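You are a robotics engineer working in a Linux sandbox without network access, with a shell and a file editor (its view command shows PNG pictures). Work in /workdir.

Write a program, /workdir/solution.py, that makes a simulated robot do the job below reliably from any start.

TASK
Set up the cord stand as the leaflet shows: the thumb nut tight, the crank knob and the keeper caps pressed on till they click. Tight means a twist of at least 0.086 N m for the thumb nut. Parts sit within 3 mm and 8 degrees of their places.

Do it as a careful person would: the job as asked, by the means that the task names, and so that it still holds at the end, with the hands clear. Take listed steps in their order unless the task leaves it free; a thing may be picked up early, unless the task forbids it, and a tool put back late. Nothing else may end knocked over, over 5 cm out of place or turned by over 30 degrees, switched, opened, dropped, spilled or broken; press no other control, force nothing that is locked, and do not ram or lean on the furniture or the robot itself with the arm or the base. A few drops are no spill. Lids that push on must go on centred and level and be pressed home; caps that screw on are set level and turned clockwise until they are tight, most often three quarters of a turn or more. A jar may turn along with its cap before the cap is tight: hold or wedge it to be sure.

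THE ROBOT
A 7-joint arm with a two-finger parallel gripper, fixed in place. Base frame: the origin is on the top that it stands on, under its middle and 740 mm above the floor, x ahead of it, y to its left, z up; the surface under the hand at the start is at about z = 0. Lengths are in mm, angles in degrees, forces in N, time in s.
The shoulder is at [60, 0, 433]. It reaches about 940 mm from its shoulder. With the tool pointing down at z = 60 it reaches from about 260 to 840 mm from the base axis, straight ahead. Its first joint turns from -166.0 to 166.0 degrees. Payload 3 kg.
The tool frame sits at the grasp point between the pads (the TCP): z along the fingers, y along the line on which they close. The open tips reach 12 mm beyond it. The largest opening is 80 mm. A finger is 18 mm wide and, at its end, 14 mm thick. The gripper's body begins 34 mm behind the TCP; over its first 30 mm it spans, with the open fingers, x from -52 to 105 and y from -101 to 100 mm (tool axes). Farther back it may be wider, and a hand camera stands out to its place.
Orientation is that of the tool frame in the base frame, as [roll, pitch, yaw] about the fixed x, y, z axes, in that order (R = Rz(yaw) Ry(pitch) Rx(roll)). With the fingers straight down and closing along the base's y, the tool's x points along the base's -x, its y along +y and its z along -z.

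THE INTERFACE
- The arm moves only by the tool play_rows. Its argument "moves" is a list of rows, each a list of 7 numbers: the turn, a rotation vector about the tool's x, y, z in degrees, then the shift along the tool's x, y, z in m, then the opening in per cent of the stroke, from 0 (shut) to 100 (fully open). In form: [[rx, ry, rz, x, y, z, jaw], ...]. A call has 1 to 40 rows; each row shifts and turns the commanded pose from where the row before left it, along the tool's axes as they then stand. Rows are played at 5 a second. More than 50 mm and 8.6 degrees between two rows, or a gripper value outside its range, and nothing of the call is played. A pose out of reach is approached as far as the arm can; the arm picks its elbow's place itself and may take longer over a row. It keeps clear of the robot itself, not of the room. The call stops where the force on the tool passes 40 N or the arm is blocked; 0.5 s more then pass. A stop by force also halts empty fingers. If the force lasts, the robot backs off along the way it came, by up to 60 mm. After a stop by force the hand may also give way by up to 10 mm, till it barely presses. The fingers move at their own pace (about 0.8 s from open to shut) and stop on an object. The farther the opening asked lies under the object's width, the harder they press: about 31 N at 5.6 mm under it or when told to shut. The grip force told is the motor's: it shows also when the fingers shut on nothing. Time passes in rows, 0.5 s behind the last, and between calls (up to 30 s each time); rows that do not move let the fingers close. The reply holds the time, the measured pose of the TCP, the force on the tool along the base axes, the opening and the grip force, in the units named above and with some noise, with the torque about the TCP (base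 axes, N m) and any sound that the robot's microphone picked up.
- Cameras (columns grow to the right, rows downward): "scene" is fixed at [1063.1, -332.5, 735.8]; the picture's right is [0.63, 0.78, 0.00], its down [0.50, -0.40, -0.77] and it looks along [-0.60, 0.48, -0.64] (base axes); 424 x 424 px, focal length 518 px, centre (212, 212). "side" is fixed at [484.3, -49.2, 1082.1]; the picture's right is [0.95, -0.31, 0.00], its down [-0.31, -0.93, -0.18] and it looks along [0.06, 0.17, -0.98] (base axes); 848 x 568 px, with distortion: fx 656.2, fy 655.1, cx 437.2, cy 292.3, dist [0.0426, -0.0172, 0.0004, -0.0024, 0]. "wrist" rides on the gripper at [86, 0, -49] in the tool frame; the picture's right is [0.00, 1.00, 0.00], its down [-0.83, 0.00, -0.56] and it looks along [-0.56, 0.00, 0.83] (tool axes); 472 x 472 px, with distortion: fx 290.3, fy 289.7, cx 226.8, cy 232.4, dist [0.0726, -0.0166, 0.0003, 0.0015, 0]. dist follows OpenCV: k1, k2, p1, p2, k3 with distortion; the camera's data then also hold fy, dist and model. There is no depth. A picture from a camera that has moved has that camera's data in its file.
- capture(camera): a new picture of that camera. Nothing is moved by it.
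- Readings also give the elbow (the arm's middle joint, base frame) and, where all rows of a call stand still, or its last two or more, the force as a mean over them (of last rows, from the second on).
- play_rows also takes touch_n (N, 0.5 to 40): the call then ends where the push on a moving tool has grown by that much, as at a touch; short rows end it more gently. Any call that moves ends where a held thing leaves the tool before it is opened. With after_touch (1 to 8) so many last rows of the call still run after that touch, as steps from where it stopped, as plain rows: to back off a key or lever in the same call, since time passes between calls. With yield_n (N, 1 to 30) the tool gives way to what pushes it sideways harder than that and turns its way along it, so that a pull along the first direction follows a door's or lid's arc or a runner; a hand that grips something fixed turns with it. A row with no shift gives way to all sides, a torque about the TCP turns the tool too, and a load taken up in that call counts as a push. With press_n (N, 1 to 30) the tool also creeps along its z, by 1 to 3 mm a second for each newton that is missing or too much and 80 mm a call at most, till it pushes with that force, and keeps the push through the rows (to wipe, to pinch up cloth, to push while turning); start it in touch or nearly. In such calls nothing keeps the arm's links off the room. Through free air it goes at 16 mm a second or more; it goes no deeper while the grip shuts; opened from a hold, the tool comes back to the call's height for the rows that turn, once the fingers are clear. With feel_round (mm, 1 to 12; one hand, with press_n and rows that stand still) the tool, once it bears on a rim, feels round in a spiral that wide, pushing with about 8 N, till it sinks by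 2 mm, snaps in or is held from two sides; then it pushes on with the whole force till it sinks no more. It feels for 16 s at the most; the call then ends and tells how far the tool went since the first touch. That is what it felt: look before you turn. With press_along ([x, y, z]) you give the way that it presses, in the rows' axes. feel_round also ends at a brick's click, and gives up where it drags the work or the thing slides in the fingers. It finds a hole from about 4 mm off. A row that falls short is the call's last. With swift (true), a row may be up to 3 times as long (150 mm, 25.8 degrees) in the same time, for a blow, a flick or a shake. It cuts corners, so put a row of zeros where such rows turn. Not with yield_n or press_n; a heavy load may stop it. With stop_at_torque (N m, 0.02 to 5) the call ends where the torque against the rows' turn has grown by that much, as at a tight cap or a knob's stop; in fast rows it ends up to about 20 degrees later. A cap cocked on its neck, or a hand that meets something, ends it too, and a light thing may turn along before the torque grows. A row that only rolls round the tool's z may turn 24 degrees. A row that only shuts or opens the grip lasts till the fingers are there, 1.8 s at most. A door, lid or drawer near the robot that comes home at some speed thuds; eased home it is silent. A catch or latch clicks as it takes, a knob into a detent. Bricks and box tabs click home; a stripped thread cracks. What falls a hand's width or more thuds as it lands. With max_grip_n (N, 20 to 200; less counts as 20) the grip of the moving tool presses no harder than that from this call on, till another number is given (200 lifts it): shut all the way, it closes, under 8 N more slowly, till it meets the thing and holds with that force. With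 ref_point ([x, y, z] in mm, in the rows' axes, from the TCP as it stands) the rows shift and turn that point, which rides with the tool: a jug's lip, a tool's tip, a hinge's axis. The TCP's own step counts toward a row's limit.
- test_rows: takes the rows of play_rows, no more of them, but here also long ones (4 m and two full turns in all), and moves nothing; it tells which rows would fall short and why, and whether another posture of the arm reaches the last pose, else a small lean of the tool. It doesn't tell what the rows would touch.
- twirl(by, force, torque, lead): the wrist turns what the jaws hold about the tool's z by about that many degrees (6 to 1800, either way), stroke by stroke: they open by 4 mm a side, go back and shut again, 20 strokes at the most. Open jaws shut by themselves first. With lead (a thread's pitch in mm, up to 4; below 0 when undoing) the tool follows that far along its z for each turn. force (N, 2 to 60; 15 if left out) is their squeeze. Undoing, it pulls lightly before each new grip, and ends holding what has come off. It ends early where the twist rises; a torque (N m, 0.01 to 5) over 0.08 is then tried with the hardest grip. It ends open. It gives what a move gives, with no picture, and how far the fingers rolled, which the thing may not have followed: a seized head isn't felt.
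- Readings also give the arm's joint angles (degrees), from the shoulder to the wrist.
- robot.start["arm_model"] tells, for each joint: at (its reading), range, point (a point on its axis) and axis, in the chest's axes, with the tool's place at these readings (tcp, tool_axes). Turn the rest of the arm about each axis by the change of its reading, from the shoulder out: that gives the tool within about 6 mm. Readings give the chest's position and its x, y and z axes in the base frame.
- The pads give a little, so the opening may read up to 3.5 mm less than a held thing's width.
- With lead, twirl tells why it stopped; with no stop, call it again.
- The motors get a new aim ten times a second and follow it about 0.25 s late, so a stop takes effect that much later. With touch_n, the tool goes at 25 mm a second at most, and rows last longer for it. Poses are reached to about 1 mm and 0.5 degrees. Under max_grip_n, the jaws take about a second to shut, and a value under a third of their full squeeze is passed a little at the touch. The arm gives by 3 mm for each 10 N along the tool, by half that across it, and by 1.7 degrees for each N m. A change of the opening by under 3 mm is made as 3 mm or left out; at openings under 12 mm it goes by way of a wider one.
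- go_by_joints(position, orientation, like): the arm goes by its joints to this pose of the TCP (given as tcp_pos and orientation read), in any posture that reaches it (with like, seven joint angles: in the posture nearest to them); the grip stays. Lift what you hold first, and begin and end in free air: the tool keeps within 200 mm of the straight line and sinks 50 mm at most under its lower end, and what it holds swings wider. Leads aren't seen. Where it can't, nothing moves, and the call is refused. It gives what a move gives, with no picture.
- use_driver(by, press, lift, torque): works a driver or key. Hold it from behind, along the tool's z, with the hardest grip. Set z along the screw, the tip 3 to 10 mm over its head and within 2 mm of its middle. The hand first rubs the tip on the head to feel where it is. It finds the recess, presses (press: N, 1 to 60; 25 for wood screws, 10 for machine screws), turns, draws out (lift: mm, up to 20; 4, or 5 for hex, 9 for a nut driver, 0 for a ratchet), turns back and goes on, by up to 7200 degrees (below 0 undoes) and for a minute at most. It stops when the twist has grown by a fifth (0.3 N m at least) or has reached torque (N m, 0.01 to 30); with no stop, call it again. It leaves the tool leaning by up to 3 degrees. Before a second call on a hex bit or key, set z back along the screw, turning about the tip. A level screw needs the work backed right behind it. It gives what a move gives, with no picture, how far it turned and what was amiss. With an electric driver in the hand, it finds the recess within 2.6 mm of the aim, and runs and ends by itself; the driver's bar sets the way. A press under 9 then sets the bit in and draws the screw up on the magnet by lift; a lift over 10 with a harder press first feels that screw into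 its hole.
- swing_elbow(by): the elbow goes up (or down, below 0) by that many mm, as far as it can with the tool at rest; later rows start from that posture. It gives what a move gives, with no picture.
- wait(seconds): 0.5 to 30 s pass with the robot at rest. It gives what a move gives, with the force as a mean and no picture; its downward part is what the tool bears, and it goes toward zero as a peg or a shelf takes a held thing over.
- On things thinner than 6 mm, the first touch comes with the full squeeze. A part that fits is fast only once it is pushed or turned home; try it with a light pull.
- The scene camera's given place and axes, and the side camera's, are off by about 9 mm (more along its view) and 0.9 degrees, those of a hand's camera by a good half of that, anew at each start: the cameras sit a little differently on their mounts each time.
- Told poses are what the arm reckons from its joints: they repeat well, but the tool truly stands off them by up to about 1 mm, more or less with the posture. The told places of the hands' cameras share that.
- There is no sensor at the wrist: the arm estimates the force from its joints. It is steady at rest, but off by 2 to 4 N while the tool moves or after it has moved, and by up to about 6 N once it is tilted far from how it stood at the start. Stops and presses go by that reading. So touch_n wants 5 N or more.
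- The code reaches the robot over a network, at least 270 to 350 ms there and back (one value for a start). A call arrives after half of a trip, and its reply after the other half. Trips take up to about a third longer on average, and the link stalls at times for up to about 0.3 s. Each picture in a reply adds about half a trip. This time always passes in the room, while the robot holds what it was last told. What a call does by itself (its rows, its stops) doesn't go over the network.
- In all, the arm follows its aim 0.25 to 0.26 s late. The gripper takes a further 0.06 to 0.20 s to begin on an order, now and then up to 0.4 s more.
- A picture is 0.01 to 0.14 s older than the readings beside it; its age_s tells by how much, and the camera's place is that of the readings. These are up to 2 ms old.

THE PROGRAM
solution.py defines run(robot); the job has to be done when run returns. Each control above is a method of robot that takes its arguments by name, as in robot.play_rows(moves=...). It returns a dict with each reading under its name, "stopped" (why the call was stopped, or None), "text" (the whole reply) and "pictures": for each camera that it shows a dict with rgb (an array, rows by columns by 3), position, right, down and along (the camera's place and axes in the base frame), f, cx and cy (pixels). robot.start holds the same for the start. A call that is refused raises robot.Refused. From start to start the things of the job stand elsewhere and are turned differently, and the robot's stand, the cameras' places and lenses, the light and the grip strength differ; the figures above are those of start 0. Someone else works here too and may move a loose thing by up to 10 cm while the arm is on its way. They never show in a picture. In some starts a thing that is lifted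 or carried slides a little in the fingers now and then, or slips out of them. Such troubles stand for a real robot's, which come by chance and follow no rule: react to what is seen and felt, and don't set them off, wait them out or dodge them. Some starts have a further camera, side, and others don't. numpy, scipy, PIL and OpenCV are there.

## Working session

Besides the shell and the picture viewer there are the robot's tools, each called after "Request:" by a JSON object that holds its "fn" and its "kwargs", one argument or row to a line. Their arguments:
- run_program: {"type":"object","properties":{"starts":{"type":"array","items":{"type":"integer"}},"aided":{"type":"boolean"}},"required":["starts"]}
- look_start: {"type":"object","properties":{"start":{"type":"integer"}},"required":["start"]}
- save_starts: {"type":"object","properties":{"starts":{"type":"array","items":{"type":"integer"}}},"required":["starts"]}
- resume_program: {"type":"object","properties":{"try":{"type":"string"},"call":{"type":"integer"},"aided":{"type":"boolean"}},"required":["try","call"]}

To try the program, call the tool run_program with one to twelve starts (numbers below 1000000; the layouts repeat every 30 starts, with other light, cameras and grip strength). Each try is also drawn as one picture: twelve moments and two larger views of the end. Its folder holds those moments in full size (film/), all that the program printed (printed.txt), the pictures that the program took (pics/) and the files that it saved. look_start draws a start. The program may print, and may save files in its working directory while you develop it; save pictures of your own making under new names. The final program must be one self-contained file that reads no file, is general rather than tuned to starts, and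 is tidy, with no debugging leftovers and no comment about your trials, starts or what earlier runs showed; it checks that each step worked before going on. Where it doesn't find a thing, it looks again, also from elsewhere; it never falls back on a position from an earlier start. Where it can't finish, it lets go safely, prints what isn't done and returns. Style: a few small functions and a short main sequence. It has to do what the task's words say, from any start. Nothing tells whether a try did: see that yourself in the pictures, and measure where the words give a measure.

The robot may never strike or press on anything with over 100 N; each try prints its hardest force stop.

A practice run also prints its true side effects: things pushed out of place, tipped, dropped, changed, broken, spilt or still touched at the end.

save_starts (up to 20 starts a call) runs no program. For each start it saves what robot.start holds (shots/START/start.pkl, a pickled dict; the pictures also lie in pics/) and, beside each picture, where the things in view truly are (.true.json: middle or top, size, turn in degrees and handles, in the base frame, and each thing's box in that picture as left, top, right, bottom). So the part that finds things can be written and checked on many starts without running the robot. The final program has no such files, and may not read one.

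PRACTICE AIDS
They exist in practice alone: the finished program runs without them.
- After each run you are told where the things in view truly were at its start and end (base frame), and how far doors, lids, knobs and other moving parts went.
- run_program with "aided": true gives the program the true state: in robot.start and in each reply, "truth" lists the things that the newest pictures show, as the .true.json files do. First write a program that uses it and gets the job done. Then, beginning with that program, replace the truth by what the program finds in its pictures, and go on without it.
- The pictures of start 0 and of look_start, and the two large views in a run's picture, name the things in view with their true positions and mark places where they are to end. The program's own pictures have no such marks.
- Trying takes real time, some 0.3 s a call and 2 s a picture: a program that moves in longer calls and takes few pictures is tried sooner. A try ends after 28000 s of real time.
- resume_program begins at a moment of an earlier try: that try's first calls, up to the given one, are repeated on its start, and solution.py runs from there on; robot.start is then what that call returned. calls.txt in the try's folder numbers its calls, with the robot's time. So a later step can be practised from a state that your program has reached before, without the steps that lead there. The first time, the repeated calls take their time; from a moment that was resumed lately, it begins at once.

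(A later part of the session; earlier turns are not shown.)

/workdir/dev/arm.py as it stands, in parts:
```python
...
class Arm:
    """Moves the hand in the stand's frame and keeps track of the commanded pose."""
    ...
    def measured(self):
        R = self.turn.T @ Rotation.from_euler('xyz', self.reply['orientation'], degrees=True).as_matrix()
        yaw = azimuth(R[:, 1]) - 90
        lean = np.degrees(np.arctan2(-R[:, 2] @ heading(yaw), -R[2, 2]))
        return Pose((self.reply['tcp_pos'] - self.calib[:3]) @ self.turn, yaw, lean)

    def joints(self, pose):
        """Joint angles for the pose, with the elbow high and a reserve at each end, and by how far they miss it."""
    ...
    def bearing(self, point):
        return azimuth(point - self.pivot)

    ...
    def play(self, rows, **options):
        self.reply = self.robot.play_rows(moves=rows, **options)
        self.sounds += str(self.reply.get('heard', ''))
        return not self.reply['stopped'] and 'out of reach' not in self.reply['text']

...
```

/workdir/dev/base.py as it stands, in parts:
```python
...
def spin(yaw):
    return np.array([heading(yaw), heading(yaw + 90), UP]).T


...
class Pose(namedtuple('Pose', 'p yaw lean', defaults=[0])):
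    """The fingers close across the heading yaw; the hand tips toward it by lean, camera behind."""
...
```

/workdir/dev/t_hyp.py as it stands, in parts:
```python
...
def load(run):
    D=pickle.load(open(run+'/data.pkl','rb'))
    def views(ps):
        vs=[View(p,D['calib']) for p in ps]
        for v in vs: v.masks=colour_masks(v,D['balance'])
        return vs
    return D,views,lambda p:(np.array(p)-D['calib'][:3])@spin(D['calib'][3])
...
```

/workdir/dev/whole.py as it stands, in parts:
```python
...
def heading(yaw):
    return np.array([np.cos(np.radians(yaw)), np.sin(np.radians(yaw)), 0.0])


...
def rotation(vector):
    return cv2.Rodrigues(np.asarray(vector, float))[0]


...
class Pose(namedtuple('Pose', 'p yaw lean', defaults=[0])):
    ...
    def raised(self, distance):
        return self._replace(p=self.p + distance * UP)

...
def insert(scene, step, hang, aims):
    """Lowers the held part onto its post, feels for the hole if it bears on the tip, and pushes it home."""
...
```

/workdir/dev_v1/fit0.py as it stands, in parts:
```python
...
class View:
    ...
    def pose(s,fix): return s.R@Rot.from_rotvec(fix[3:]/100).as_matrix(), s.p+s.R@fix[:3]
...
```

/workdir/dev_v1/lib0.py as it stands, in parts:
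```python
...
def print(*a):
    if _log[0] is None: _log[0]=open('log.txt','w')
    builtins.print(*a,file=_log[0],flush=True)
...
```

Request:
{"fn": "run_program", "kwargs": {
  "starts": [0,2,7,9,10,28],
  "aided": true
}}

```text
start 0: the program ran to its end; ended at 2055 s after 1153 calls; force stops 0; side effects: none; picture: runs/019_start0/film.png
truly, at the start (base frame, mm): cord spool middle [211.0, 374.0, 33.0], turned -57.0 degrees; guide eye middle [245.0, 220.0, 33.0], turned 90.0 degrees; tension disc middle [683.0, 215.0, 19.0], turned 0.0 degrees; cord spool middle [411.0, 372.0, 33.0], turned 13.0 degrees; guide eye middle [315.0, 220.0, 33.0], turned 90.0 degrees; tension disc middle [738.0, 215.0, 19.0], turned 0.0 degrees; tension spring middle [813.0, 108.0, 5.0], turned -159.0 degrees; measuring wheel middle [700.0, 338.0, 21.0], turned 167.0 degrees; pinch roller middle [776.0, 62.0, 7.0], turned -99.0 degrees; thumb nut middle [493.0, 63.0, 7.0], turned 144.0 degrees; crank knob middle [792.0, 183.0, 17.0], turned 135.0 degrees; keeper cap middle [203.0, 121.0, 17.0], turned 10.0 degrees; keeper cap middle [290.0, 57.0, 8.0], turned -156.0 degrees; keeper cap middle [574.0, 51.0, 8.0], turned 3.0 degrees; cord stand leaflet middle [482.0, 513.0, 133.0], turned 2.0 degrees; cord stand base middle [505.0, 235.0, 51.0], turned 0.0 degrees
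truly, at the end (base frame, mm): cord spool middle [408.0, 274.0, 51.0], turned 63.0 degrees; guide eye middle [466.0, 266.0, 47.0], turned 0.0 degrees; tension disc middle [507.0, 235.0, 52.0], turned -120.0 degrees; cord spool middle [408.0, 198.0, 51.0], turned -46.0 degrees; guide eye middle [466.0, 205.0, 47.0], turned 180.0 degrees; tension disc middle [507.0, 235.0, 58.0], turned -15.0 degrees; tension spring middle [508.0, 235.0, 69.0], turned -52.0 degrees; measuring wheel middle [585.0, 255.0, 61.0], turned 8.0 degrees; pinch roller middle [586.0, 202.0, 56.0], turned 81.0 degrees; thumb nut middle [508.0, 235.0, 83.0], turned 140.0 degrees; crank knob middle [613.0, 259.0, 74.0], turned -162.0 degrees; keeper cap middle [408.0, 273.0, 88.0], turned -50.0 degrees; keeper cap middle [408.0, 197.0, 88.0], turned 115.0 degrees; keeper cap middle [586.0, 255.0, 81.0], turned -42.0 degrees; cord stand base middle [506.0, 235.0, 51.0], turned 0.0 degrees; cord stand parts board middle [505.0, 235.0, 10.0], turned 0.0 degrees
The cord stand is set up.

start 2: the program ran to its end; ended at 713 s after 674 calls; force stops 0; side effects: cs disc1 is still touched; picture: runs/019_start2/film.png
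truly, at the start (base frame, mm): cord spool middle [779.0, 307.0, 37.0], turned 26.0 degrees; guide eye middle [689.0, 378.0, 33.0], turned -45.0 degrees; tension disc middle [376.0, 72.0, 19.0], turned -135.0 degrees; cord spool middle [674.0, 152.0, 33.0], turned -162.0 degrees; guide eye middle [640.0, 329.0, 33.0], turned -45.0 degrees; tension disc middle [337.0, 33.0, 19.0], turned -135.0 degrees; tension spring middle [247.0, 97.0, 8.0], turned -101.0 degrees; measuring wheel middle [441.0, -26.0, 21.0], turned -86.0 degrees; pinch roller middle [234.0, -35.0, 7.0], turned -42.0 degrees; thumb nut middle [348.0, 205.0, 7.0], turned -55.0 degrees; crank knob middle [279.0, 71.0, 17.0], turned -12.0 degrees; keeper cap middle [609.0, 511.0, 8.0], turned 15.0 degrees; keeper cap middle [604.0, 434.0, 17.0], turned -69.0 degrees; keeper cap middle [392.0, 222.0, 17.0], turned 47.0 degrees
truly, at the end (base frame, mm): cord spool middle [779.0, 307.0, 37.0], turned 26.0 degrees; guide eye middle [566.0, 190.0, 47.0], turned 45.0 degrees; tension disc middle [515.0, 182.0, 52.0], turned -150.0 degrees; cord spool middle [674.0, 151.0, 33.0], turned -162.0 degrees; guide eye middle [523.0, 233.0, 47.0], turned -135.0 degrees; tension disc middle [398.0, 40.0, 162.0], turned -135.0 degrees; tension spring middle [247.0, 97.0, 8.0], turned -101.0 degrees; measuring wheel middle [441.0, -26.0, 21.0], turned -86.0 degrees; pinch roller middle [234.0, -35.0, 7.0], turned -42.0 degrees; thumb nut middle [348.0, 205.0, 7.0], turned -55.0 degrees; crank knob middle [281.0, 71.0, 17.0], turned -12.0 degrees; keeper cap middle [609.0, 511.0, 8.0], turned 15.0 degrees; keeper cap middle [604.0, 434.0, 17.0], turned -69.0 degrees; keeper cap middle [392.0, 222.0, 17.0], turned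 47.0 degrees; cord stand base middle [516.0, 184.0, 51.0], turned -135.0 degrees; cord stand parts board middle [516.0, 184.0, 10.0], turned -135.0 degrees
Trying again: the hand has no room or does not reach there.
Trying again: the hand has no room or does not reach there.
Trying again: the hand has no room or does not reach there.
Trying again: the hand has no room or does not reach there.
Trying again: the hand has no room or does not reach there.
Trying again: the hand has no room or does not reach there.
Stopped: the hand has no room or does not reach there. Not done: tension disc, spring, thumb nut, pinch roller, measuring wheel, crank knob, cord spool, cord spool, keeper cap, keeper cap, keeper cap

start 7: the program ran to its end; ended at 727 s after 464 calls; force stops 0; side effects: none; picture: runs/019_start7/film.png
truly, at the start (base frame, mm): cord spool middle [737.0, 269.0, 37.0], turned -135.0 degrees; guide eye middle [689.0, 308.0, 33.0], turned -45.0 degrees; tension disc middle [376.0, 2.0, 19.0], turned -135.0 degrees; cord spool middle [692.0, 198.0, 37.0], turned -135.0 degrees; guide eye middle [640.0, 258.0, 33.0], turned -45.0 degrees; tension disc middle [337.0, -37.0, 19.0], turned -135.0 degrees; tension spring middle [266.0, -80.0, 5.0], turned -45.0 degrees; measuring wheel middle [415.0, -80.0, 21.0], turned -135.0 degrees; pinch roller middle [180.0, 30.0, 7.0], turned -17.0 degrees; thumb nut middle [479.0, 257.0, 10.0], turned 0.0 degrees; crank knob middle [218.0, -43.0, 8.0], turned -176.0 degrees; keeper cap middle [670.0, 500.0, 8.0], turned -170.0 degrees; keeper cap middle [683.0, 397.0, 8.0], turned 13.0 degrees; keeper cap middle [383.0, 143.0, 17.0], turned -116.0 degrees
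truly, at the end (base frame, mm): cord spool middle [737.0, 269.0, 37.0], turned -135.0 degrees; guide eye middle [566.0, 120.0, 47.0], turned 45.0 degrees; tension disc middle [515.0, 111.0, 52.0], turned -135.0 degrees; cord spool middle [692.0, 198.0, 37.0], turned -135.0 degrees; guide eye middle [524.0, 163.0, 47.0], turned 45.0 degrees; tension disc middle [402.0, -48.0, 24.0], turned -135.0 degrees; tension spring middle [266.0, -80.0, 5.0], turned -45.0 degrees; measuring wheel middle [415.0, -80.0, 21.0], turned -135.0 degrees; pinch roller middle [180.0, 30.0, 7.0], turned -17.0 degrees; thumb nut middle [479.0, 257.0, 10.0], turned 0.0 degrees; crank knob middle [218.0, -43.0, 8.0], turned -176.0 degrees; keeper cap middle [670.0, 500.0, 8.0], turned -170.0 degrees; keeper cap middle [683.0, 397.0, 8.0], turned 13.0 degrees; keeper cap middle [383.0, 143.0, 17.0], turned -116.0 degrees; cord stand base middle [516.0, 113.0, 51.0], turned -135.0 degrees; cord stand parts board middle [516.0, 113.0, 10.0], turned -135.0 degrees
Trying again: the tension disc is not in the fingers.
Trying again: the fingers did not get down to the tension disc.
Trying again: the fingers did not get down to the tension disc.
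Trying again: the fingers did not get down to the tension disc.
Trying again: the fingers did not get down to the tension disc.
Trying again: the fingers did not get down to the tension disc.
Stopped: the tension disc could not be mounted. Not done: tension disc, spring, thumb nut, pinch roller, measuring wheel, crank knob, cord spool, cord spool, keeper cap, keeper cap, keeper cap

start 9: the program ran to its end; ended at 1233 s after 954 calls; force stops 0; side effects: cs nut is still touched; picture: runs/019_start9/film.png
truly, at the start (base frame, mm): cord spool middle [607.0, 150.0, 37.0], turned -152.0 degrees; guide eye middle [548.0, 166.0, 33.0], turned -45.0 degrees; tension disc middle [235.0, -140.0, 19.0], turned -135.0 degrees; cord spool middle [542.0, -26.0, 37.0], turned 144.0 degrees; guide eye middle [499.0, 117.0, 33.0], turned -45.0 degrees; tension disc middle [196.0, -179.0, 19.0], turned -135.0 degrees; tension spring middle [53.0, -307.0, 8.0], turned -163.0 degrees; measuring wheel middle [274.0, -221.0, 21.0], turned -135.0 degrees; pinch roller middle [52.0, -193.0, 7.0], turned -176.0 degrees; thumb nut middle [313.0, 158.0, 7.0], turned 99.0 degrees; crank knob middle [133.0, -256.0, 8.0], turned -138.0 degrees; keeper cap middle [403.0, 293.0, 8.0], turned -157.0 degrees; keeper cap middle [472.0, 286.0, 8.0], turned -69.0 degrees; keeper cap middle [424.0, 184.0, 17.0], turned 33.0 degrees; cord stand leaflet middle [518.0, -275.0, 133.0], turned -137.0 degrees; cord stand base middle [375.0, -28.0, 51.0], turned -135.0 degrees
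truly, at the end (base frame, mm): cord spool middle [607.0, 150.0, 37.0], turned -152.0 degrees; guide eye middle [424.0, -21.0, 47.0], turned -135.0 degrees; tension disc middle [373.0, -29.0, 52.0], turned 30.0 degrees; cord spool middle [542.0, -26.0, 37.0], turned 144.0 degrees; guide eye middle [382.0, 22.0, 47.0], turned 45.0 degrees; tension disc middle [373.0, -29.0, 58.0], turned 120.0 degrees; tension spring middle [373.0, -29.0, 69.0], turned 11.0 degrees; measuring wheel middle [274.0, -221.0, 21.0], turned -135.0 degrees; pinch roller middle [52.0, -193.0, 7.0], turned -176.0 degrees; thumb nut middle [394.0, 201.0, 256.0], turned 93.0 degrees; crank knob middle [133.0, -256.0, 8.0], turned -138.0 degrees; keeper cap middle [403.0, 293.0, 8.0], turned -157.0 degrees; keeper cap middle [472.0, 286.0, 8.0], turned -69.0 degrees; keeper cap middle [424.0, 184.0, 17.0], turned 33.0 degrees; cord stand base middle [375.0, -28.0, 51.0], turned -135.0 degrees; cord stand parts board middle [375.0, -28.0, 10.0], turned -135.0 degrees
Trying again: the fingers did not get down to the tension disc.
Trying again: the thumb nut is not in the fingers.
Trying again: the hand has no room or does not reach there.
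Trying again: the hand has no room or does not reach there.
Trying again: the hand has no room or does not reach there.
Trying again: the hand has no room or does not reach there.
Trying again: the hand has no room or does not reach there.
Stopped: the hand has no room or does not reach there. Not done: thumb nut, pinch roller, measuring wheel, crank knob, cord spool, cord spool, keeper cap, keeper cap, keeper cap

start 10: the program ran to its end; ended at 740 s after 674 calls; force stops 0; side effects: cs disc1 is still touched; picture: runs/019_start10/film.png
truly, at the start (base frame, mm): cord spool middle [778.0, 309.0, 37.0], turned 36.0 degrees; guide eye middle [689.0, 379.0, 33.0], turned -45.0 degrees; tension disc middle [376.0, 72.0, 19.0], turned -135.0 degrees; cord spool middle [658.0, 134.0, 33.0], turned -153.0 degrees; guide eye middle [640.0, 329.0, 33.0], turned -45.0 degrees; tension disc middle [337.0, 33.0, 19.0], turned -135.0 degrees; tension spring middle [254.0, -22.0, 8.0], turned -13.0 degrees; measuring wheel middle [433.0, -32.0, 21.0], turned 94.0 degrees; pinch roller middle [171.0, 105.0, 7.0], turned -154.0 degrees; thumb nut middle [481.0, 388.0, 7.0], turned -41.0 degrees; crank knob middle [299.0, 16.0, 17.0], turned -87.0 degrees; keeper cap middle [656.0, 419.0, 17.0], turned 176.0 degrees; keeper cap middle [601.0, 501.0, 8.0], turned -38.0 degrees; keeper cap middle [522.0, 414.0, 8.0], turned -154.0 degrees; cord stand leaflet middle [707.0, -7.0, 133.0], turned -135.0 degrees; blue cloth middle [394.0, -287.0, 22.0], its own corners [[397.0, -321.0, 9.0], [298.0, -390.0, 10.0], [393.0, -363.0, 25.0], [396.0, -176.0, 1.0]], 21% lying open
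truly, at the end (base frame, mm): cord spool middle [778.0, 309.0, 37.0], turned 36.0 degrees; guide eye middle [566.0, 191.0, 47.0], turned 45.0 degrees; tension disc middle [514.0, 183.0, 52.0], turned -150.0 degrees; cord spool middle [659.0, 134.0, 33.0], turned -153.0 degrees; guide eye middle [523.0, 234.0, 47.0], turned -135.0 degrees; tension disc middle [397.0, 41.0, 163.0], turned -135.0 degrees; tension spring middle [254.0, -22.0, 8.0], turned -13.0 degrees; measuring wheel middle [433.0, -32.0, 21.0], turned 94.0 degrees; pinch roller middle [171.0, 105.0, 7.0], turned -154.0 degrees; thumb nut middle [481.0, 388.0, 7.0], turned -41.0 degrees; crank knob middle [300.0, 14.0, 17.0], turned -87.0 degrees; keeper cap middle [656.0, 419.0, 17.0], turned 176.0 degrees; keeper cap middle [601.0, 501.0, 8.0], turned -38.0 degrees; keeper cap middle [522.0, 414.0, 8.0], turned -154.0 degrees; cord stand base middle [516.0, 184.0, 51.0], turned -135.0 degrees; cord stand parts board middle [516.0, 184.0, 10.0], turned -135.0 degrees
Trying again: the hand has no room or does not reach there.
Trying again: the hand has no room or does not reach there.
Trying again: the hand has no room or does not reach there.
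Trying again: the hand has no room or does not reach there.
Trying again: the hand has no room or does not reach there.
Trying again: the hand has no room or does not reach there.
Stopped: the hand has no room or does not reach there. Not done: tension disc, spring, thumb nut, pinch roller, measuring wheel, crank knob, cord spool, cord spool, keeper cap, keeper cap, keeper cap

start 28: the program ran to its end; ended at 1731 s after 1499 calls; force stops 0; side effects: cs disc1 is still touched; picture: runs/019_start28/film.png
truly, at the start (base frame, mm): cord spool middle [806.0, 307.0, 37.0], turned 30.0 degrees; guide eye middle [689.0, 378.0, 33.0], turned -45.0 degrees; tension disc middle [376.0, 72.0, 19.0], turned -135.0 degrees; cord spool middle [765.0, 239.0, 33.0], turned 153.0 degrees; guide eye middle [640.0, 329.0, 33.0], turned -45.0 degrees; tension disc middle [337.0, 33.0, 19.0], turned -135.0 degrees; tension spring middle [266.0, 57.0, 17.0], turned -105.0 degrees; measuring wheel middle [420.0, -1.0, 21.0], turned 50.0 degrees; pinch roller middle [189.0, 101.0, 7.0], turned 23.0 degrees; thumb nut middle [238.0, 262.0, 7.0], turned 45.0 degrees; crank knob middle [211.0, -16.0, 8.0], turned -116.0 degrees; keeper cap middle [646.0, 524.0, 8.0], turned 107.0 degrees; keeper cap middle [579.0, 484.0, 8.0], turned 60.0 degrees; keeper cap middle [390.0, 324.0, 8.0], turned -14.0 degrees; cord stand base middle [516.0, 184.0, 51.0], turned -135.0 degrees; cord stand parts board middle [516.0, 184.0, 10.0], turned -135.0 degrees
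truly, at the end (base frame, mm): cord spool middle [806.0, 307.0, 37.0], turned 30.0 degrees; guide eye middle [566.0, 191.0, 47.0], turned 45.0 degrees; tension disc middle [515.0, 182.0, 52.0], turned -107.0 degrees; cord spool middle [765.0, 239.0, 33.0], turned 153.0 degrees; guide eye middle [524.0, 234.0, 47.0], turned -135.0 degrees; tension disc middle [857.0, 259.0, 554.0], turned -90.0 degrees; tension spring middle [266.0, 57.0, 17.0], turned -106.0 degrees; measuring wheel middle [420.0, -1.0, 21.0], turned 50.0 degrees; pinch roller middle [189.0, 101.0, 7.0], turned 23.0 degrees; thumb nut middle [238.0, 262.0, 7.0], turned 45.0 degrees; crank knob middle [211.0, -16.0, 8.0], turned -116.0 degrees; keeper cap middle [646.0, 524.0, 8.0], turned 107.0 degrees; keeper cap middle [579.0, 484.0, 8.0], turned 60.0 degrees; keeper cap middle [390.0, 324.0, 8.0], turned -14.0 degrees
Trying again: the tension disc is not in the fingers.
Trying again: the tension disc is not in the fingers.
Trying again: the hand has no room or does not reach there.
Trying again: the hand has no room or does not reach there.
Trying again: the hand has no room or does not reach there.
Trying again: the hand has no room or does not reach there.
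Trying again: the hand has no room or does not reach there.
Trying again: the hand has no room or does not reach there.
Stopped: the hand has no room or does not reach there. Not done: tension disc, spring, thumb nut, pinch roller, measuring wheel, crank knob, cord spool, cord spool, keeper cap, keeper cap, keeper cap
```

```bash
cd /workdir; awk '/> mount  tension disc 55/{f=1} f' runs/019_start2/log.txt | awk '/> take/{f=1} f' | head -22 | cut -c1-230; echo; awk '/> mount  tension disc 55/{f=1} f' runs/019_start28/log.txt | grep -v "^   #" | head -24 | cut -c1-200; grep -h KEYS runs/019*/log.txt
```

```text
> take G(c0 P([232.6 -19.6  29. ] y150 l0) w30 lay0 h13 True) d279 rel8 [call 260]
  cover 0.91 tension disc@[232.6 -19.6  19. ] t0 az0 truth d=[-0.1 -0.4  0. ] tilt 0 yaw -0
   #262 play_rows 1  t=398 [337.0, 32.1, 74.0] F [2.3, -0.7, 0.8] gap 47.7 J [28, 34, -31, 163, -53, -21, 38] 
   #263 play_rows 6 {'touch_n': 12} t=400 [337.6, 32.4, 44.2] F [1.1, -0.3, 1.4] gap 47.7 J [30, 42, -29, 160, -48, -26, 36] 
   #264 play_rows 6 {'touch_n': 12} t=402 [337.3, 32.7, 29.2] F [2.3, 0.6, 1.6] gap 47.7 J [31, 46, -29, 158, -47, -29, 38] 
   #265 play_rows 1  t=404 [337.2, 32.8, 29.1] F [2.3, 0.6, 1.7] gap 28.8 J [31, 46, -29, 158, -47, -29, 38] 
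  inhand [('tension disc', array([-0.8, -0. , 10.1]), 0)] tcp err [-0.1 -0.1  0.1]
   #267 play_rows 10  t=407 [337.6, 32.3, 105.7] F [1.1, 0.6, -0.9] gap 28.8 J [20, 22, -27, 166, -60, -12, 40] 
  inhand [('tension disc', array([-0.3, -0.4,  9.7]), 0)] tcp err [-0.   0.5 -0.8]
> insert  tension disc 55 13.00 [0 15 30 45 60 75] [call 268]
   #269 play_rows 6  t=410 [397.6, 40.0, 172.4] F [-0.5, 1.3, -0.4] gap 28.8 J [51, 32, -56, 140, -125, -33, 115] 
  travel refused P([ 2.  0. 68.] y-165 l0) d489 rel38
   #270 play_rows 1  t=412 [397.4, 39.9, 172.5] F [-0.5, 1.5, -0.4] gap 28.8 J [51, 32, -56, 140, -125, -33, 115] 
  travel refused P([ 2.  0. 68.] y-180 l0) d489 rel23
   #271 play_rows 1  t=413 [397.4, 39.9, 172.5] F [-0.4, 1.5, -0.4] gap 28.8 J [51, 32, -56, 140, -125, -33, 115] 
  travel refused P([ 2.  0. 68.] y165 l0) d489 rel8
   #272 play_rows 1  t=415 [397.4, 39.9, 172.5] F [-0.4, 1.5, -0.4] gap 28.8 J [51, 32, -56, 140, -125, -33, 115] 
  travel refused P([ 2.  0. 68.] y-90 l0) d489 rel113
   #273 play_rows 1  t=416 [397.4, 39.9, 172.5] F [-0.4, 1.6, -0.4] gap 28.8 J [51, 32, -56, 140, -125, -33, 115] 
  travel refused P([ 2.  0. 68.] y90 l0) d489 rel-67
   #274 play_rows 1  t=418 [397.4, 39.9, 172.5] F [-0.4, 1.6, -0.5] gap 28.8 J [51, 32, -56, 140, -125, -33, 115] 
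  travel refused P([ 2.  0. 68.] y-15 l0) d489 rel188

> mount  tension disc 55 [call 294]
> inspect  tension disc@[177.8 -19.9  19. ] t0 az0 [call 294]
  hyp c-15.3 m4.1 t0 | c3.1 m18.9 t90 | c4.6 m23.0 t90 tension disc@[232.8 -20.1  18. ] t0 az0 truth d=[1.  0.3 1.9] tilt 0 yaw -0
> take G(c0 P([232.8 -20.1  29. ] y150 l0) w30 lay0 h13 True) d280 rel8 [call 313]
  cover 0.89 tension disc@[232.8 -20.1  19. ] t0 az0 truth d=[1.  0.3 1. ] tilt 0 yaw -0
  inhand [('tension disc', array([ 1. , -0.7,  9.4]), 0)] tcp err [-0.2  0.2  0.4]
  inhand [('tension disc', array([ 0.7, -0.4,  9.8]), 0)] tcp err [0.2 0.3 1. ]
> insert  tension disc 55 13.00 [0 15 30 45 60 75] [call 321]
  travel refused P([ 2.  0. 68.] y-165 l0) d490 rel38
  travel refused P([ 2.  0. 68.] y-180 l0) d490 rel23
  travel refused P([ 2.  0. 68.] y165 l0) d490 rel8
  travel refused P([ 2.  0. 68.] y-90 l0) d490 rel113
  travel refused P([ 2.  0. 68.] y90 l0) d490 rel-67
  travel refused P([ 2.  0. 68.] y-15 l0) d490 rel188
  travel refused P([ 2.  0. 68.] y-150 l0) d490 rel53
  travel refused P([ 2.  0. 68.] y150 l0) d490 rel-7
  travel refused P([ 2.  0. 68.] y-120 l0) d490 rel83
  travel refused P([ 2.  0. 68.] y-135 l0) d490 rel68
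  travel refused P([ 2.  0. 68.] y-105 l0) d490 rel98
  travel refused P([ 2.  0. 68.] y120 l0) d490 rel-37
  travel refused P([ 2.  0. 68.] y135 l0) d490 rel-22
  travel refused P([ 2.  0. 68.] y-75 l0) d490 rel128
  travel refused P([ 2.  0. 68.] y-60 l0) d490 rel143
  travel refused P([ 2.  0. 68.] y105 l0) d490 rel-52
KEYS {'heard': 'snap'}
```

```bash
cd /workdir; cat > solution.py <<'E'
import sys,pickle
sys.path.insert(0,'/workdir/dev')
from arm import *
np.set_printoptions(precision=0,suppress=True)
def run(robot):
    if 'arm_model' not in robot.start: robot.start['arm_model']=pickle.load(open('/workdir/shots/2/start.pkl','rb'))['arm_model']
    arm=Arm(robot); arm.opening=0
    def J(): return np.array(arm.reply['joint angles']),np.array(arm.reply['tcp_pos'])
    print(J())
    def go(pose,like=True):
        turns=Rotation.from_matrix(pose.R).as_euler('xyz',degrees=True)
        kw=dict(like=arm.joints(pose)[0].tolist()) if like else {}
        try:
            arm.reply=robot.go_by_joints(position=pose.p.tolist(),orientation=turns.tolist(),**kw); arm.pose=pose; print('ok',J()); return True
        except robot.Refused as e: print('refused',pose.p,like,str(e)[:200])
    p=arm.pose
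    go(p) or go(p.raised(100)) or go(p._replace(p=p.p+[100,0,0])) or go(p._replace(p=p.p+[100,0,100])) or go(p._replace(p=p.p+[200,0,200]))
    arm.reply=robot.swing_elbow(by=100); print('swing',J())
    go(arm.measured())
E
```

```text
(no output)
```

Request:
{"fn": "resume_program", "kwargs": {
  "try": "019_start2",
  "call": 270
}}

```text
start 2: the program ran to its end; ended at 415 s after 7 calls; force stops 0; side effects: cs disc1 is still touched; picture: runs/020_start2/film.png
truly, at the start (base frame, mm): cord spool middle [779.0, 307.0, 37.0], turned 26.0 degrees; guide eye middle [689.0, 378.0, 33.0], turned -45.0 degrees; tension disc middle [376.0, 72.0, 19.0], turned -135.0 degrees; cord spool middle [674.0, 152.0, 33.0], turned -162.0 degrees; guide eye middle [640.0, 329.0, 33.0], turned -45.0 degrees; tension disc middle [337.0, 33.0, 19.0], turned -135.0 degrees; tension spring middle [247.0, 97.0, 8.0], turned -101.0 degrees; measuring wheel middle [441.0, -26.0, 21.0], turned -86.0 degrees; pinch roller middle [234.0, -35.0, 7.0], turned -42.0 degrees; thumb nut middle [348.0, 205.0, 7.0], turned -55.0 degrees; crank knob middle [279.0, 71.0, 17.0], turned -12.0 degrees; keeper cap middle [609.0, 511.0, 8.0], turned 15.0 degrees; keeper cap middle [604.0, 434.0, 17.0], turned -69.0 degrees; keeper cap middle [392.0, 222.0, 17.0], turned 47.0 degrees
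truly, at the end (base frame, mm): cord spool middle [779.0, 307.0, 37.0], turned 26.0 degrees; guide eye middle [566.0, 190.0, 47.0], turned 45.0 degrees; tension disc middle [515.0, 182.0, 52.0], turned -150.0 degrees; cord spool middle [674.0, 151.0, 33.0], turned -162.0 degrees; guide eye middle [523.0, 233.0, 47.0], turned -135.0 degrees; tension disc middle [398.0, 40.0, 162.0], turned -135.0 degrees; tension spring middle [247.0, 97.0, 8.0], turned -101.0 degrees; measuring wheel middle [441.0, -26.0, 21.0], turned -86.0 degrees; pinch roller middle [234.0, -35.0, 7.0], turned -42.0 degrees; thumb nut middle [348.0, 205.0, 7.0], turned -55.0 degrees; crank knob middle [281.0, 71.0, 17.0], turned -12.0 degrees; keeper cap middle [609.0, 511.0, 8.0], turned 15.0 degrees; keeper cap middle [604.0, 434.0, 17.0], turned -69.0 degrees; keeper cap middle [392.0, 222.0, 17.0], turned 47.0 degrees; cord stand base middle [516.0, 184.0, 51.0], turned -135.0 degrees; cord stand parts board middle [516.0, 184.0, 10.0], turned -135.0 degrees
(array([  51.,   32.,  -56.,  140., -125.,  -33.,  115.]), array([398.,  40., 172.]))
refused [398.  40. 172.] True it found no way there; nothing moved
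refused [398.  40. 272.] True it found no way there; nothing moved
refused [498.  40. 172.] True it found no way there; nothing moved
refused [498.  40. 272.] True it found no way there; nothing moved
refused [598.  40. 372.] True it found no way there; nothing moved
swing (array([  51.,   32.,  -56.,  140., -125.,  -33.,  115.]), array([398.,  40., 172.]))
refused [398.  40. 172.] True it found no way there; nothing moved
```

```bash
cd /workdir; python3 - <<'E'
s=open('solution.py').read()
s=s[:s.index('    p=arm.pose')]+'''    p=arm.pose
    go(p._replace(p=p.p+[100,0,50]),False)
    q=np.array(arm.reply['joint angles']); print(q.tolist())
    for lean,yaw in (10,0),(20,0),(10,90),(10,180),(10,270):
        b=arm.bearing(p.p)
        R=rotation(np.radians(lean)*heading(b+yaw+90))
        here=arm.measured()
        v=np.degrees(Rotation.from_matrix(here.R.T@R@here.R).as_rotvec())/3
        arm.play([[*v.tolist(),0,0,0,0]]*3); print(lean,yaw,J(),arm.reply['text'][-100:] if 'out of' in arm.reply['text'] else '')
        if go(p._replace(p=p.p+[60,0,30])): break
        arm.play([[*(-v).tolist(),0,0,0,0]]*3)
'''
open('solution.py','w').write(s)
E
```

```text
(no output)
```

Request:
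{"fn": "resume_program", "kwargs": {
  "try": "019_start2",
  "call": 270
}}

```text
start 2: the program ran to its end; ended at 424 s after 9 calls; force stops 0; side effects: cs disc1 is still touched; picture: runs/021_start2/film.png
truly, at the start (base frame, mm): cord spool middle [779.0, 307.0, 37.0], turned 26.0 degrees; guide eye middle [689.0, 378.0, 33.0], turned -45.0 degrees; tension disc middle [376.0, 72.0, 19.0], turned -135.0 degrees; cord spool middle [674.0, 152.0, 33.0], turned -162.0 degrees; guide eye middle [640.0, 329.0, 33.0], turned -45.0 degrees; tension disc middle [337.0, 33.0, 19.0], turned -135.0 degrees; tension spring middle [247.0, 97.0, 8.0], turned -101.0 degrees; measuring wheel middle [441.0, -26.0, 21.0], turned -86.0 degrees; pinch roller middle [234.0, -35.0, 7.0], turned -42.0 degrees; thumb nut middle [348.0, 205.0, 7.0], turned -55.0 degrees; crank knob middle [279.0, 71.0, 17.0], turned -12.0 degrees; keeper cap middle [609.0, 511.0, 8.0], turned 15.0 degrees; keeper cap middle [604.0, 434.0, 17.0], turned -69.0 degrees; keeper cap middle [392.0, 222.0, 17.0], turned 47.0 degrees
truly, at the end (base frame, mm): cord spool middle [779.0, 307.0, 37.0], turned 26.0 degrees; guide eye middle [566.0, 190.0, 47.0], turned 45.0 degrees; tension disc middle [515.0, 182.0, 52.0], turned -150.0 degrees; cord spool middle [674.0, 151.0, 33.0], turned -162.0 degrees; guide eye middle [523.0, 233.0, 47.0], turned -135.0 degrees; tension disc middle [458.0, 40.0, 193.0], turned -135.0 degrees; tension spring middle [247.0, 97.0, 8.0], turned -101.0 degrees; measuring wheel middle [441.0, -26.0, 21.0], turned -86.0 degrees; pinch roller middle [234.0, -35.0, 7.0], turned -42.0 degrees; thumb nut middle [348.0, 205.0, 7.0], turned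 -55.0 degrees; crank knob middle [281.0, 71.0, 17.0], turned -12.0 degrees; keeper cap middle [609.0, 511.0, 8.0], turned 15.0 degrees; keeper cap middle [604.0, 434.0, 17.0], turned -69.0 degrees; keeper cap middle [392.0, 222.0, 17.0], turned 47.0 degrees; cord stand base middle [516.0, 184.0, 51.0], turned -135.0 degrees; cord stand parts board middle [516.0, 184.0, 10.0], turned -135.0 degrees
(array([  51.,   32.,  -56.,  140., -125.,  -33.,  115.]), array([398.,  40., 172.]))
refused [498.  40. 222.] False it found no way there; nothing moved
[51.2, 32.0, -56.0, 140.3, -125.2, -32.8, 114.7]
10 0 (array([  49.,   32.,  -53.,  139., -129.,  -33.,  119.]), array([397.,  39., 171.])) 
chest position: [-0.0, -0.0, 432.9]
chest axes: [[1.0, 0.0, 0.0], [0.0, 1.0, 0.0], [0.0, 0.0, 1.0]]
refused [458.  40. 202.] True it found no way there; nothing moved
20 0 (array([  49.,   32.,  -54.,  139., -128.,  -33.,  117.]), array([396.,  39., 170.])) position: [-0.0, -0.0, 432.9]
chest axes: [[1.0, 0.0001, 0.0], [-0.0001, 1.0, 0.0], [0.0, 0.0, 1.0]]
refused [458.  40. 202.] True it found no way there; nothing moved
10 90 (array([ -28.,    8.,   25.,  158., -120.,   10.,   98.]), array([396.,  38., 170.])) 
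ok (array([  4.,   4.,   1., 156.,   0.,  20., -10.]), array([458.,  40., 203.]))
```

```bash
cd /workdir; f() { sed -E 's/ F \[[^]]*\]//; s/play_rows/pr/' | cut -c1-${1:-200}; }; echo S7; grep -B14 -m1 "not in the fingers" runs/019_start7/log.txt | f; grep -B6 -m1 "did not get down" runs/019_start7/log.txt | f; echo S9;  grep -B4 -m1 "did not get down" runs/019_start9/log.txt | f;  grep -B9 -m1 "not in the fingers" runs/019_start9/log.txt | f; echo S28; grep -B7 -m2 "not in the fingers" runs/019_start28/log.txt | f | head -24
```

```text
S7
   #263 pr 6 {'touch_n': 12} t=396 [337.9, -37.4, 44.0] gap 48.1 J [-28, 41, 27, 161, 45, -25, -49] 
   #264 pr 6 {'touch_n': 12} t=398 [338.0, -37.4, 29.1] gap 48.1 J [-29, 45, 26, 159, 43, -27, -49] 
   #265 pr 1  t=400 [338.0, -37.3, 29.0] gap 28.1 J [-29, 45, 26, 159, 43, -27, -49] 
  inhand [('tension disc', array([ 1. ,  0.3, 10. ]), 0)] tcp err [-0.2  0.   0. ]
   #267 pr 10  t=404 [337.6, -37.3, 106.9] gap 28.1 J [-20, 21, 24, 167, 52, -11, -49] 
  inhand [('tension disc', array([0.6, 0.3, 9.9]), 0)] tcp err [ 0.1 -0.2 -0.3]
> insert  tension disc 55 13.00 [0 15 30 45 60 75] [call 268]
   #269 pr 5  t=407 [396.6, -45.4, 173.0] gap 0.0 J [-51, 32, 55, 140, 127, -32, -132] ['stopped in row 5: the held thing left the tool; the commanded pose is now the measured one']
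   #270 pr 2  t=408 [426.2, -49.1, 182.5] gap 0.0 J [-42, 30, 43, 131, 141, -33, -148] 
   #271 pr 2  t=410 [426.1, -49.1, 182.4] gap 0.0 J [-42, 30, 44, 131, 141, -33, -148] 
   #272 go_by_joints 0  t=414 [515.7, 112.0, 172.9] gap 0.0 J [14, 17, 0, 143, 0, 20, -46] 
   #274 pr 3  t=416 [515.2, 112.0, 113.9] gap 0.0 J [14, 27, 0, 141, 0, 12, -46] 
  NEW disc [195.2  32.7  24. ] 0 [call 275]
  inhand [] tcp err [-0.  -0.4 -0.1]
! insert TROUBLE the tension disc is not in the fingers
   #358 pr 8  t=529 [427.8, -48.0, 80.1] gap 79.4 J [-7, 33, 0, 132, -5, 49, -182] 
> take G(c47 P([194.8  32.8  43. ] y-45 l-35) w30 lay-35 h23 False) d346 rel188 [call 358]
  cover 0.77 tension disc@[194.8  32.8  23.2] t0 az0 truth d=[ 0.3 -0.1  0.8] tilt 0 yaw 0
   #360 pr 1  t=531 [427.9, -48.0, 80.2] gap 47.5 J [-7, 33, 0, 132, -5, 49, -182] 
   #361 pr 6 {'touch_n': 12} t=533 [410.9, -47.5, 55.5] gap 47.5 J [-7, 36, 0, 134, -6, 45, -181] 
   #362 pr 7 {'touch_n': 12} t=535 [404.6, -47.5, 45.8] gap 47.3 J [-7, 37, 0, 135, -6, 43, -181] 
! take TROUBLE the fingers did not get down to the tension disc
S9
  cover 0.89 tension disc@[232.5 -20.   19. ] t0 az0 truth d=[-0.2  1.4  0.6] tilt 0 yaw 0
   #309 pr 1  t=481 [194.8, -178.3, 74.1] gap 48.0 J [-84, 39, 36, 172, 43, -32, -183] 
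   #310 pr 6 {'touch_n': 12} t=483 [194.7, -178.0, 43.8] gap 48.0 J [-66, 42, 15, 171, 18, -33, -160] 
   #311 pr 6 {'touch_n': 12} t=485 [194.7, -178.5, 32.1] gap 48.0 J [-53, 44, 0, 170, 0, -33, -143] ['out of reach, approached as far as the arm can: row 6 (row 6: joint 6 at its end (1 is at the shou
! take TROUBLE the fingers did not get down to the tension disc
  cover 0.89 thumb nut@[ -88.  -174.9    6.5] t0 az0 truth d=[-0.7  0.6  1.1] tilt 0 yaw -126
   #518 pr 1  t=838 [312.1, 157.9, 57.4] gap 42.5 J [32, 32, 0, 164, 0, -16, 47] 
   #519 pr 6 {'touch_n': 12} t=840 [312.3, 157.8, 27.6] gap 42.5 J [32, 40, 0, 161, 1, -20, 46] 
   #520 pr 6 {'touch_n': 12} t=842 [312.6, 157.6, 12.8] gap 42.5 J [32, 43, 0, 159, 1, -22, 46] 
   #521 pr 1  t=844 [312.6, 157.6, 12.9] gap 23.6 J [32, 43, 0, 159, 1, -22, 46] 
  inhand [('thumb nut', array([-0.3,  0.5,  5.9]), 0)] tcp err [-0.1  0.6  0. ]
   #523 pr 12  t=846 [312.1, 157.2, 49.0] gap 0.0 J [32, 34, 1, 163, 1, -18, 46] ['stopped in row 5: the held thing left the tool; the commanded pose is now the measured one']
  NEW nut [ -80.9 -170.8    7.6] 0 [call 524]
  inhand [] tcp err [0. 0. 0.]
! take TROUBLE the thumb nut is not in the fingers
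S28
> take G(c0 P([177.8 -19.9  29. ] y-150 l0) w30 lay0 h13 True) d325 rel62 [call 215]
  cover 0.87 tension disc@[177.8 -19.9  19. ] t0 az0 truth d=[0.9 0.  1. ] tilt 0 yaw -0
   #217 pr 1  t=319 [376.5, 72.4, 73.0] gap 47.9 J [14, 28, -1, 162, -3, -10, -60] 
   #218 pr 6 {'touch_n': 12} t=321 [376.7, 72.5, 43.1] gap 47.9 J [14, 36, -1, 159, -3, -14, -60] 
   #219 pr 6 {'touch_n': 12} t=323 [376.6, 72.7, 27.7] gap 47.9 J [14, 39, -1, 157, -3, -16, -60] 
   #220 pr 1  t=325 [376.5, 72.8, 27.8] gap 32.1 J [14, 39, -1, 157, -2, -16, -58] 
  inhand [('tension disc', array([0.9, 0.2, 8.8]), 0)] tcp err [-0.  -0.2 -0.2]
! take TROUBLE the tension disc is not in the fingers
! mount TROUBLE the tension disc is not in the fingers
```

```bash
cd /workdir/dev; cat > t_slide.py <<'E'
import pickle,sys,glob,numpy as np
from base import *
np.set_printoptions(precision=1,suppress=True)
for run in sorted(sum([glob.glob(f'/workdir/runs/{a}_start*') for a in sys.argv[1:]],[])):
    try: D=pickle.load(open(run+'/data.pkl','rb'))
    except Exception: continue
    loc=lambda p:(np.array(p)-D['calib'][:3])@spin(D['calib'][3])
    last=None; n=0
    for name,call,pic,pose,truth,gap in D['held']:
        pose=Pose(*pose); T=[t for t in truth or [] if t['name'].split()[-1]==name.split()[-1] and np.linalg.norm(loc(t['centre'])-pose.p)<35]
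        if not T or gap<3: last=None; continue
        t=min(T,key=lambda t:np.linalg.norm(loc(t['centre'])-pose.p)); d=(loc(t['centre'])-pose.p)@pose.R
        if last and last[0]==name and call-last[1]<13 and pose.lean-last[4]<1:
            n+=1
            if np.linalg.norm(d-last[2])>2.2 or abs(t['tilt']-last[3])>3 and abs(pose.lean-last[4])<1: print(run[-11:],name,call,last[2],last[3],'->',d,t['tilt'],gap)
        last=(name,call,d,t['tilt'],pose.lean)
    print(run[-11:],n,'pairs')
E
python3 t_slide.py 014 019; python3 - <<'E'
import pickle,cv2,numpy as np
D=pickle.load(open('/workdir/runs/019_start7/data.pkl','rb'))
h=D['hyp'][-1]
cv2.imwrite('/tmp/h.png',np.hstack([p['rgb'][...,::-1] for p in h[2]]))
E
```

```text
/014_start0 25 pairs
/014_start1 32 pairs
014_start10 8 pairs
/014_start2 cord spool 572 [ 4.4  0.  23.8] 16 -> [16.2 -0.   9.2] 62 49.2
/014_start2 26 pairs
/014_start7 keeper cap 597 [ 0.4 -0.  14. ] 0 -> [1.1 0.4 9.3] 0 18.6
/014_start7 keeper cap 668 [-0.   0.6  5.3] 0 -> [1.3 0.3 3.1] 0 19.4
/014_start7 keeper cap 709 [-0.1  0.1  5.2] 0 -> [1.6 0.3 3.2] 0 19.4
/014_start7 24 pairs
/014_start9 6 pairs
/019_start0 58 pairs
019_start10 guide eye 120 [ 1.2 -0.5 24.2] 0 -> [ 0.3  1.8 24.3] 0 7.6
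019_start10 10 pairs
/019_start2 10 pairs
019_start28 12 pairs
/019_start7 guide eye 120 [ 0.7  1.2 23.4] 0 -> [ 0.4  0.1 25.9] 0 7.8
/019_start7 10 pairs
/019_start9 tension disc 268 [-0.3 -0.4  9.7] 0 -> [-0.3  0.  12.1] 0 28.2
/019_start9 22 pairs
```

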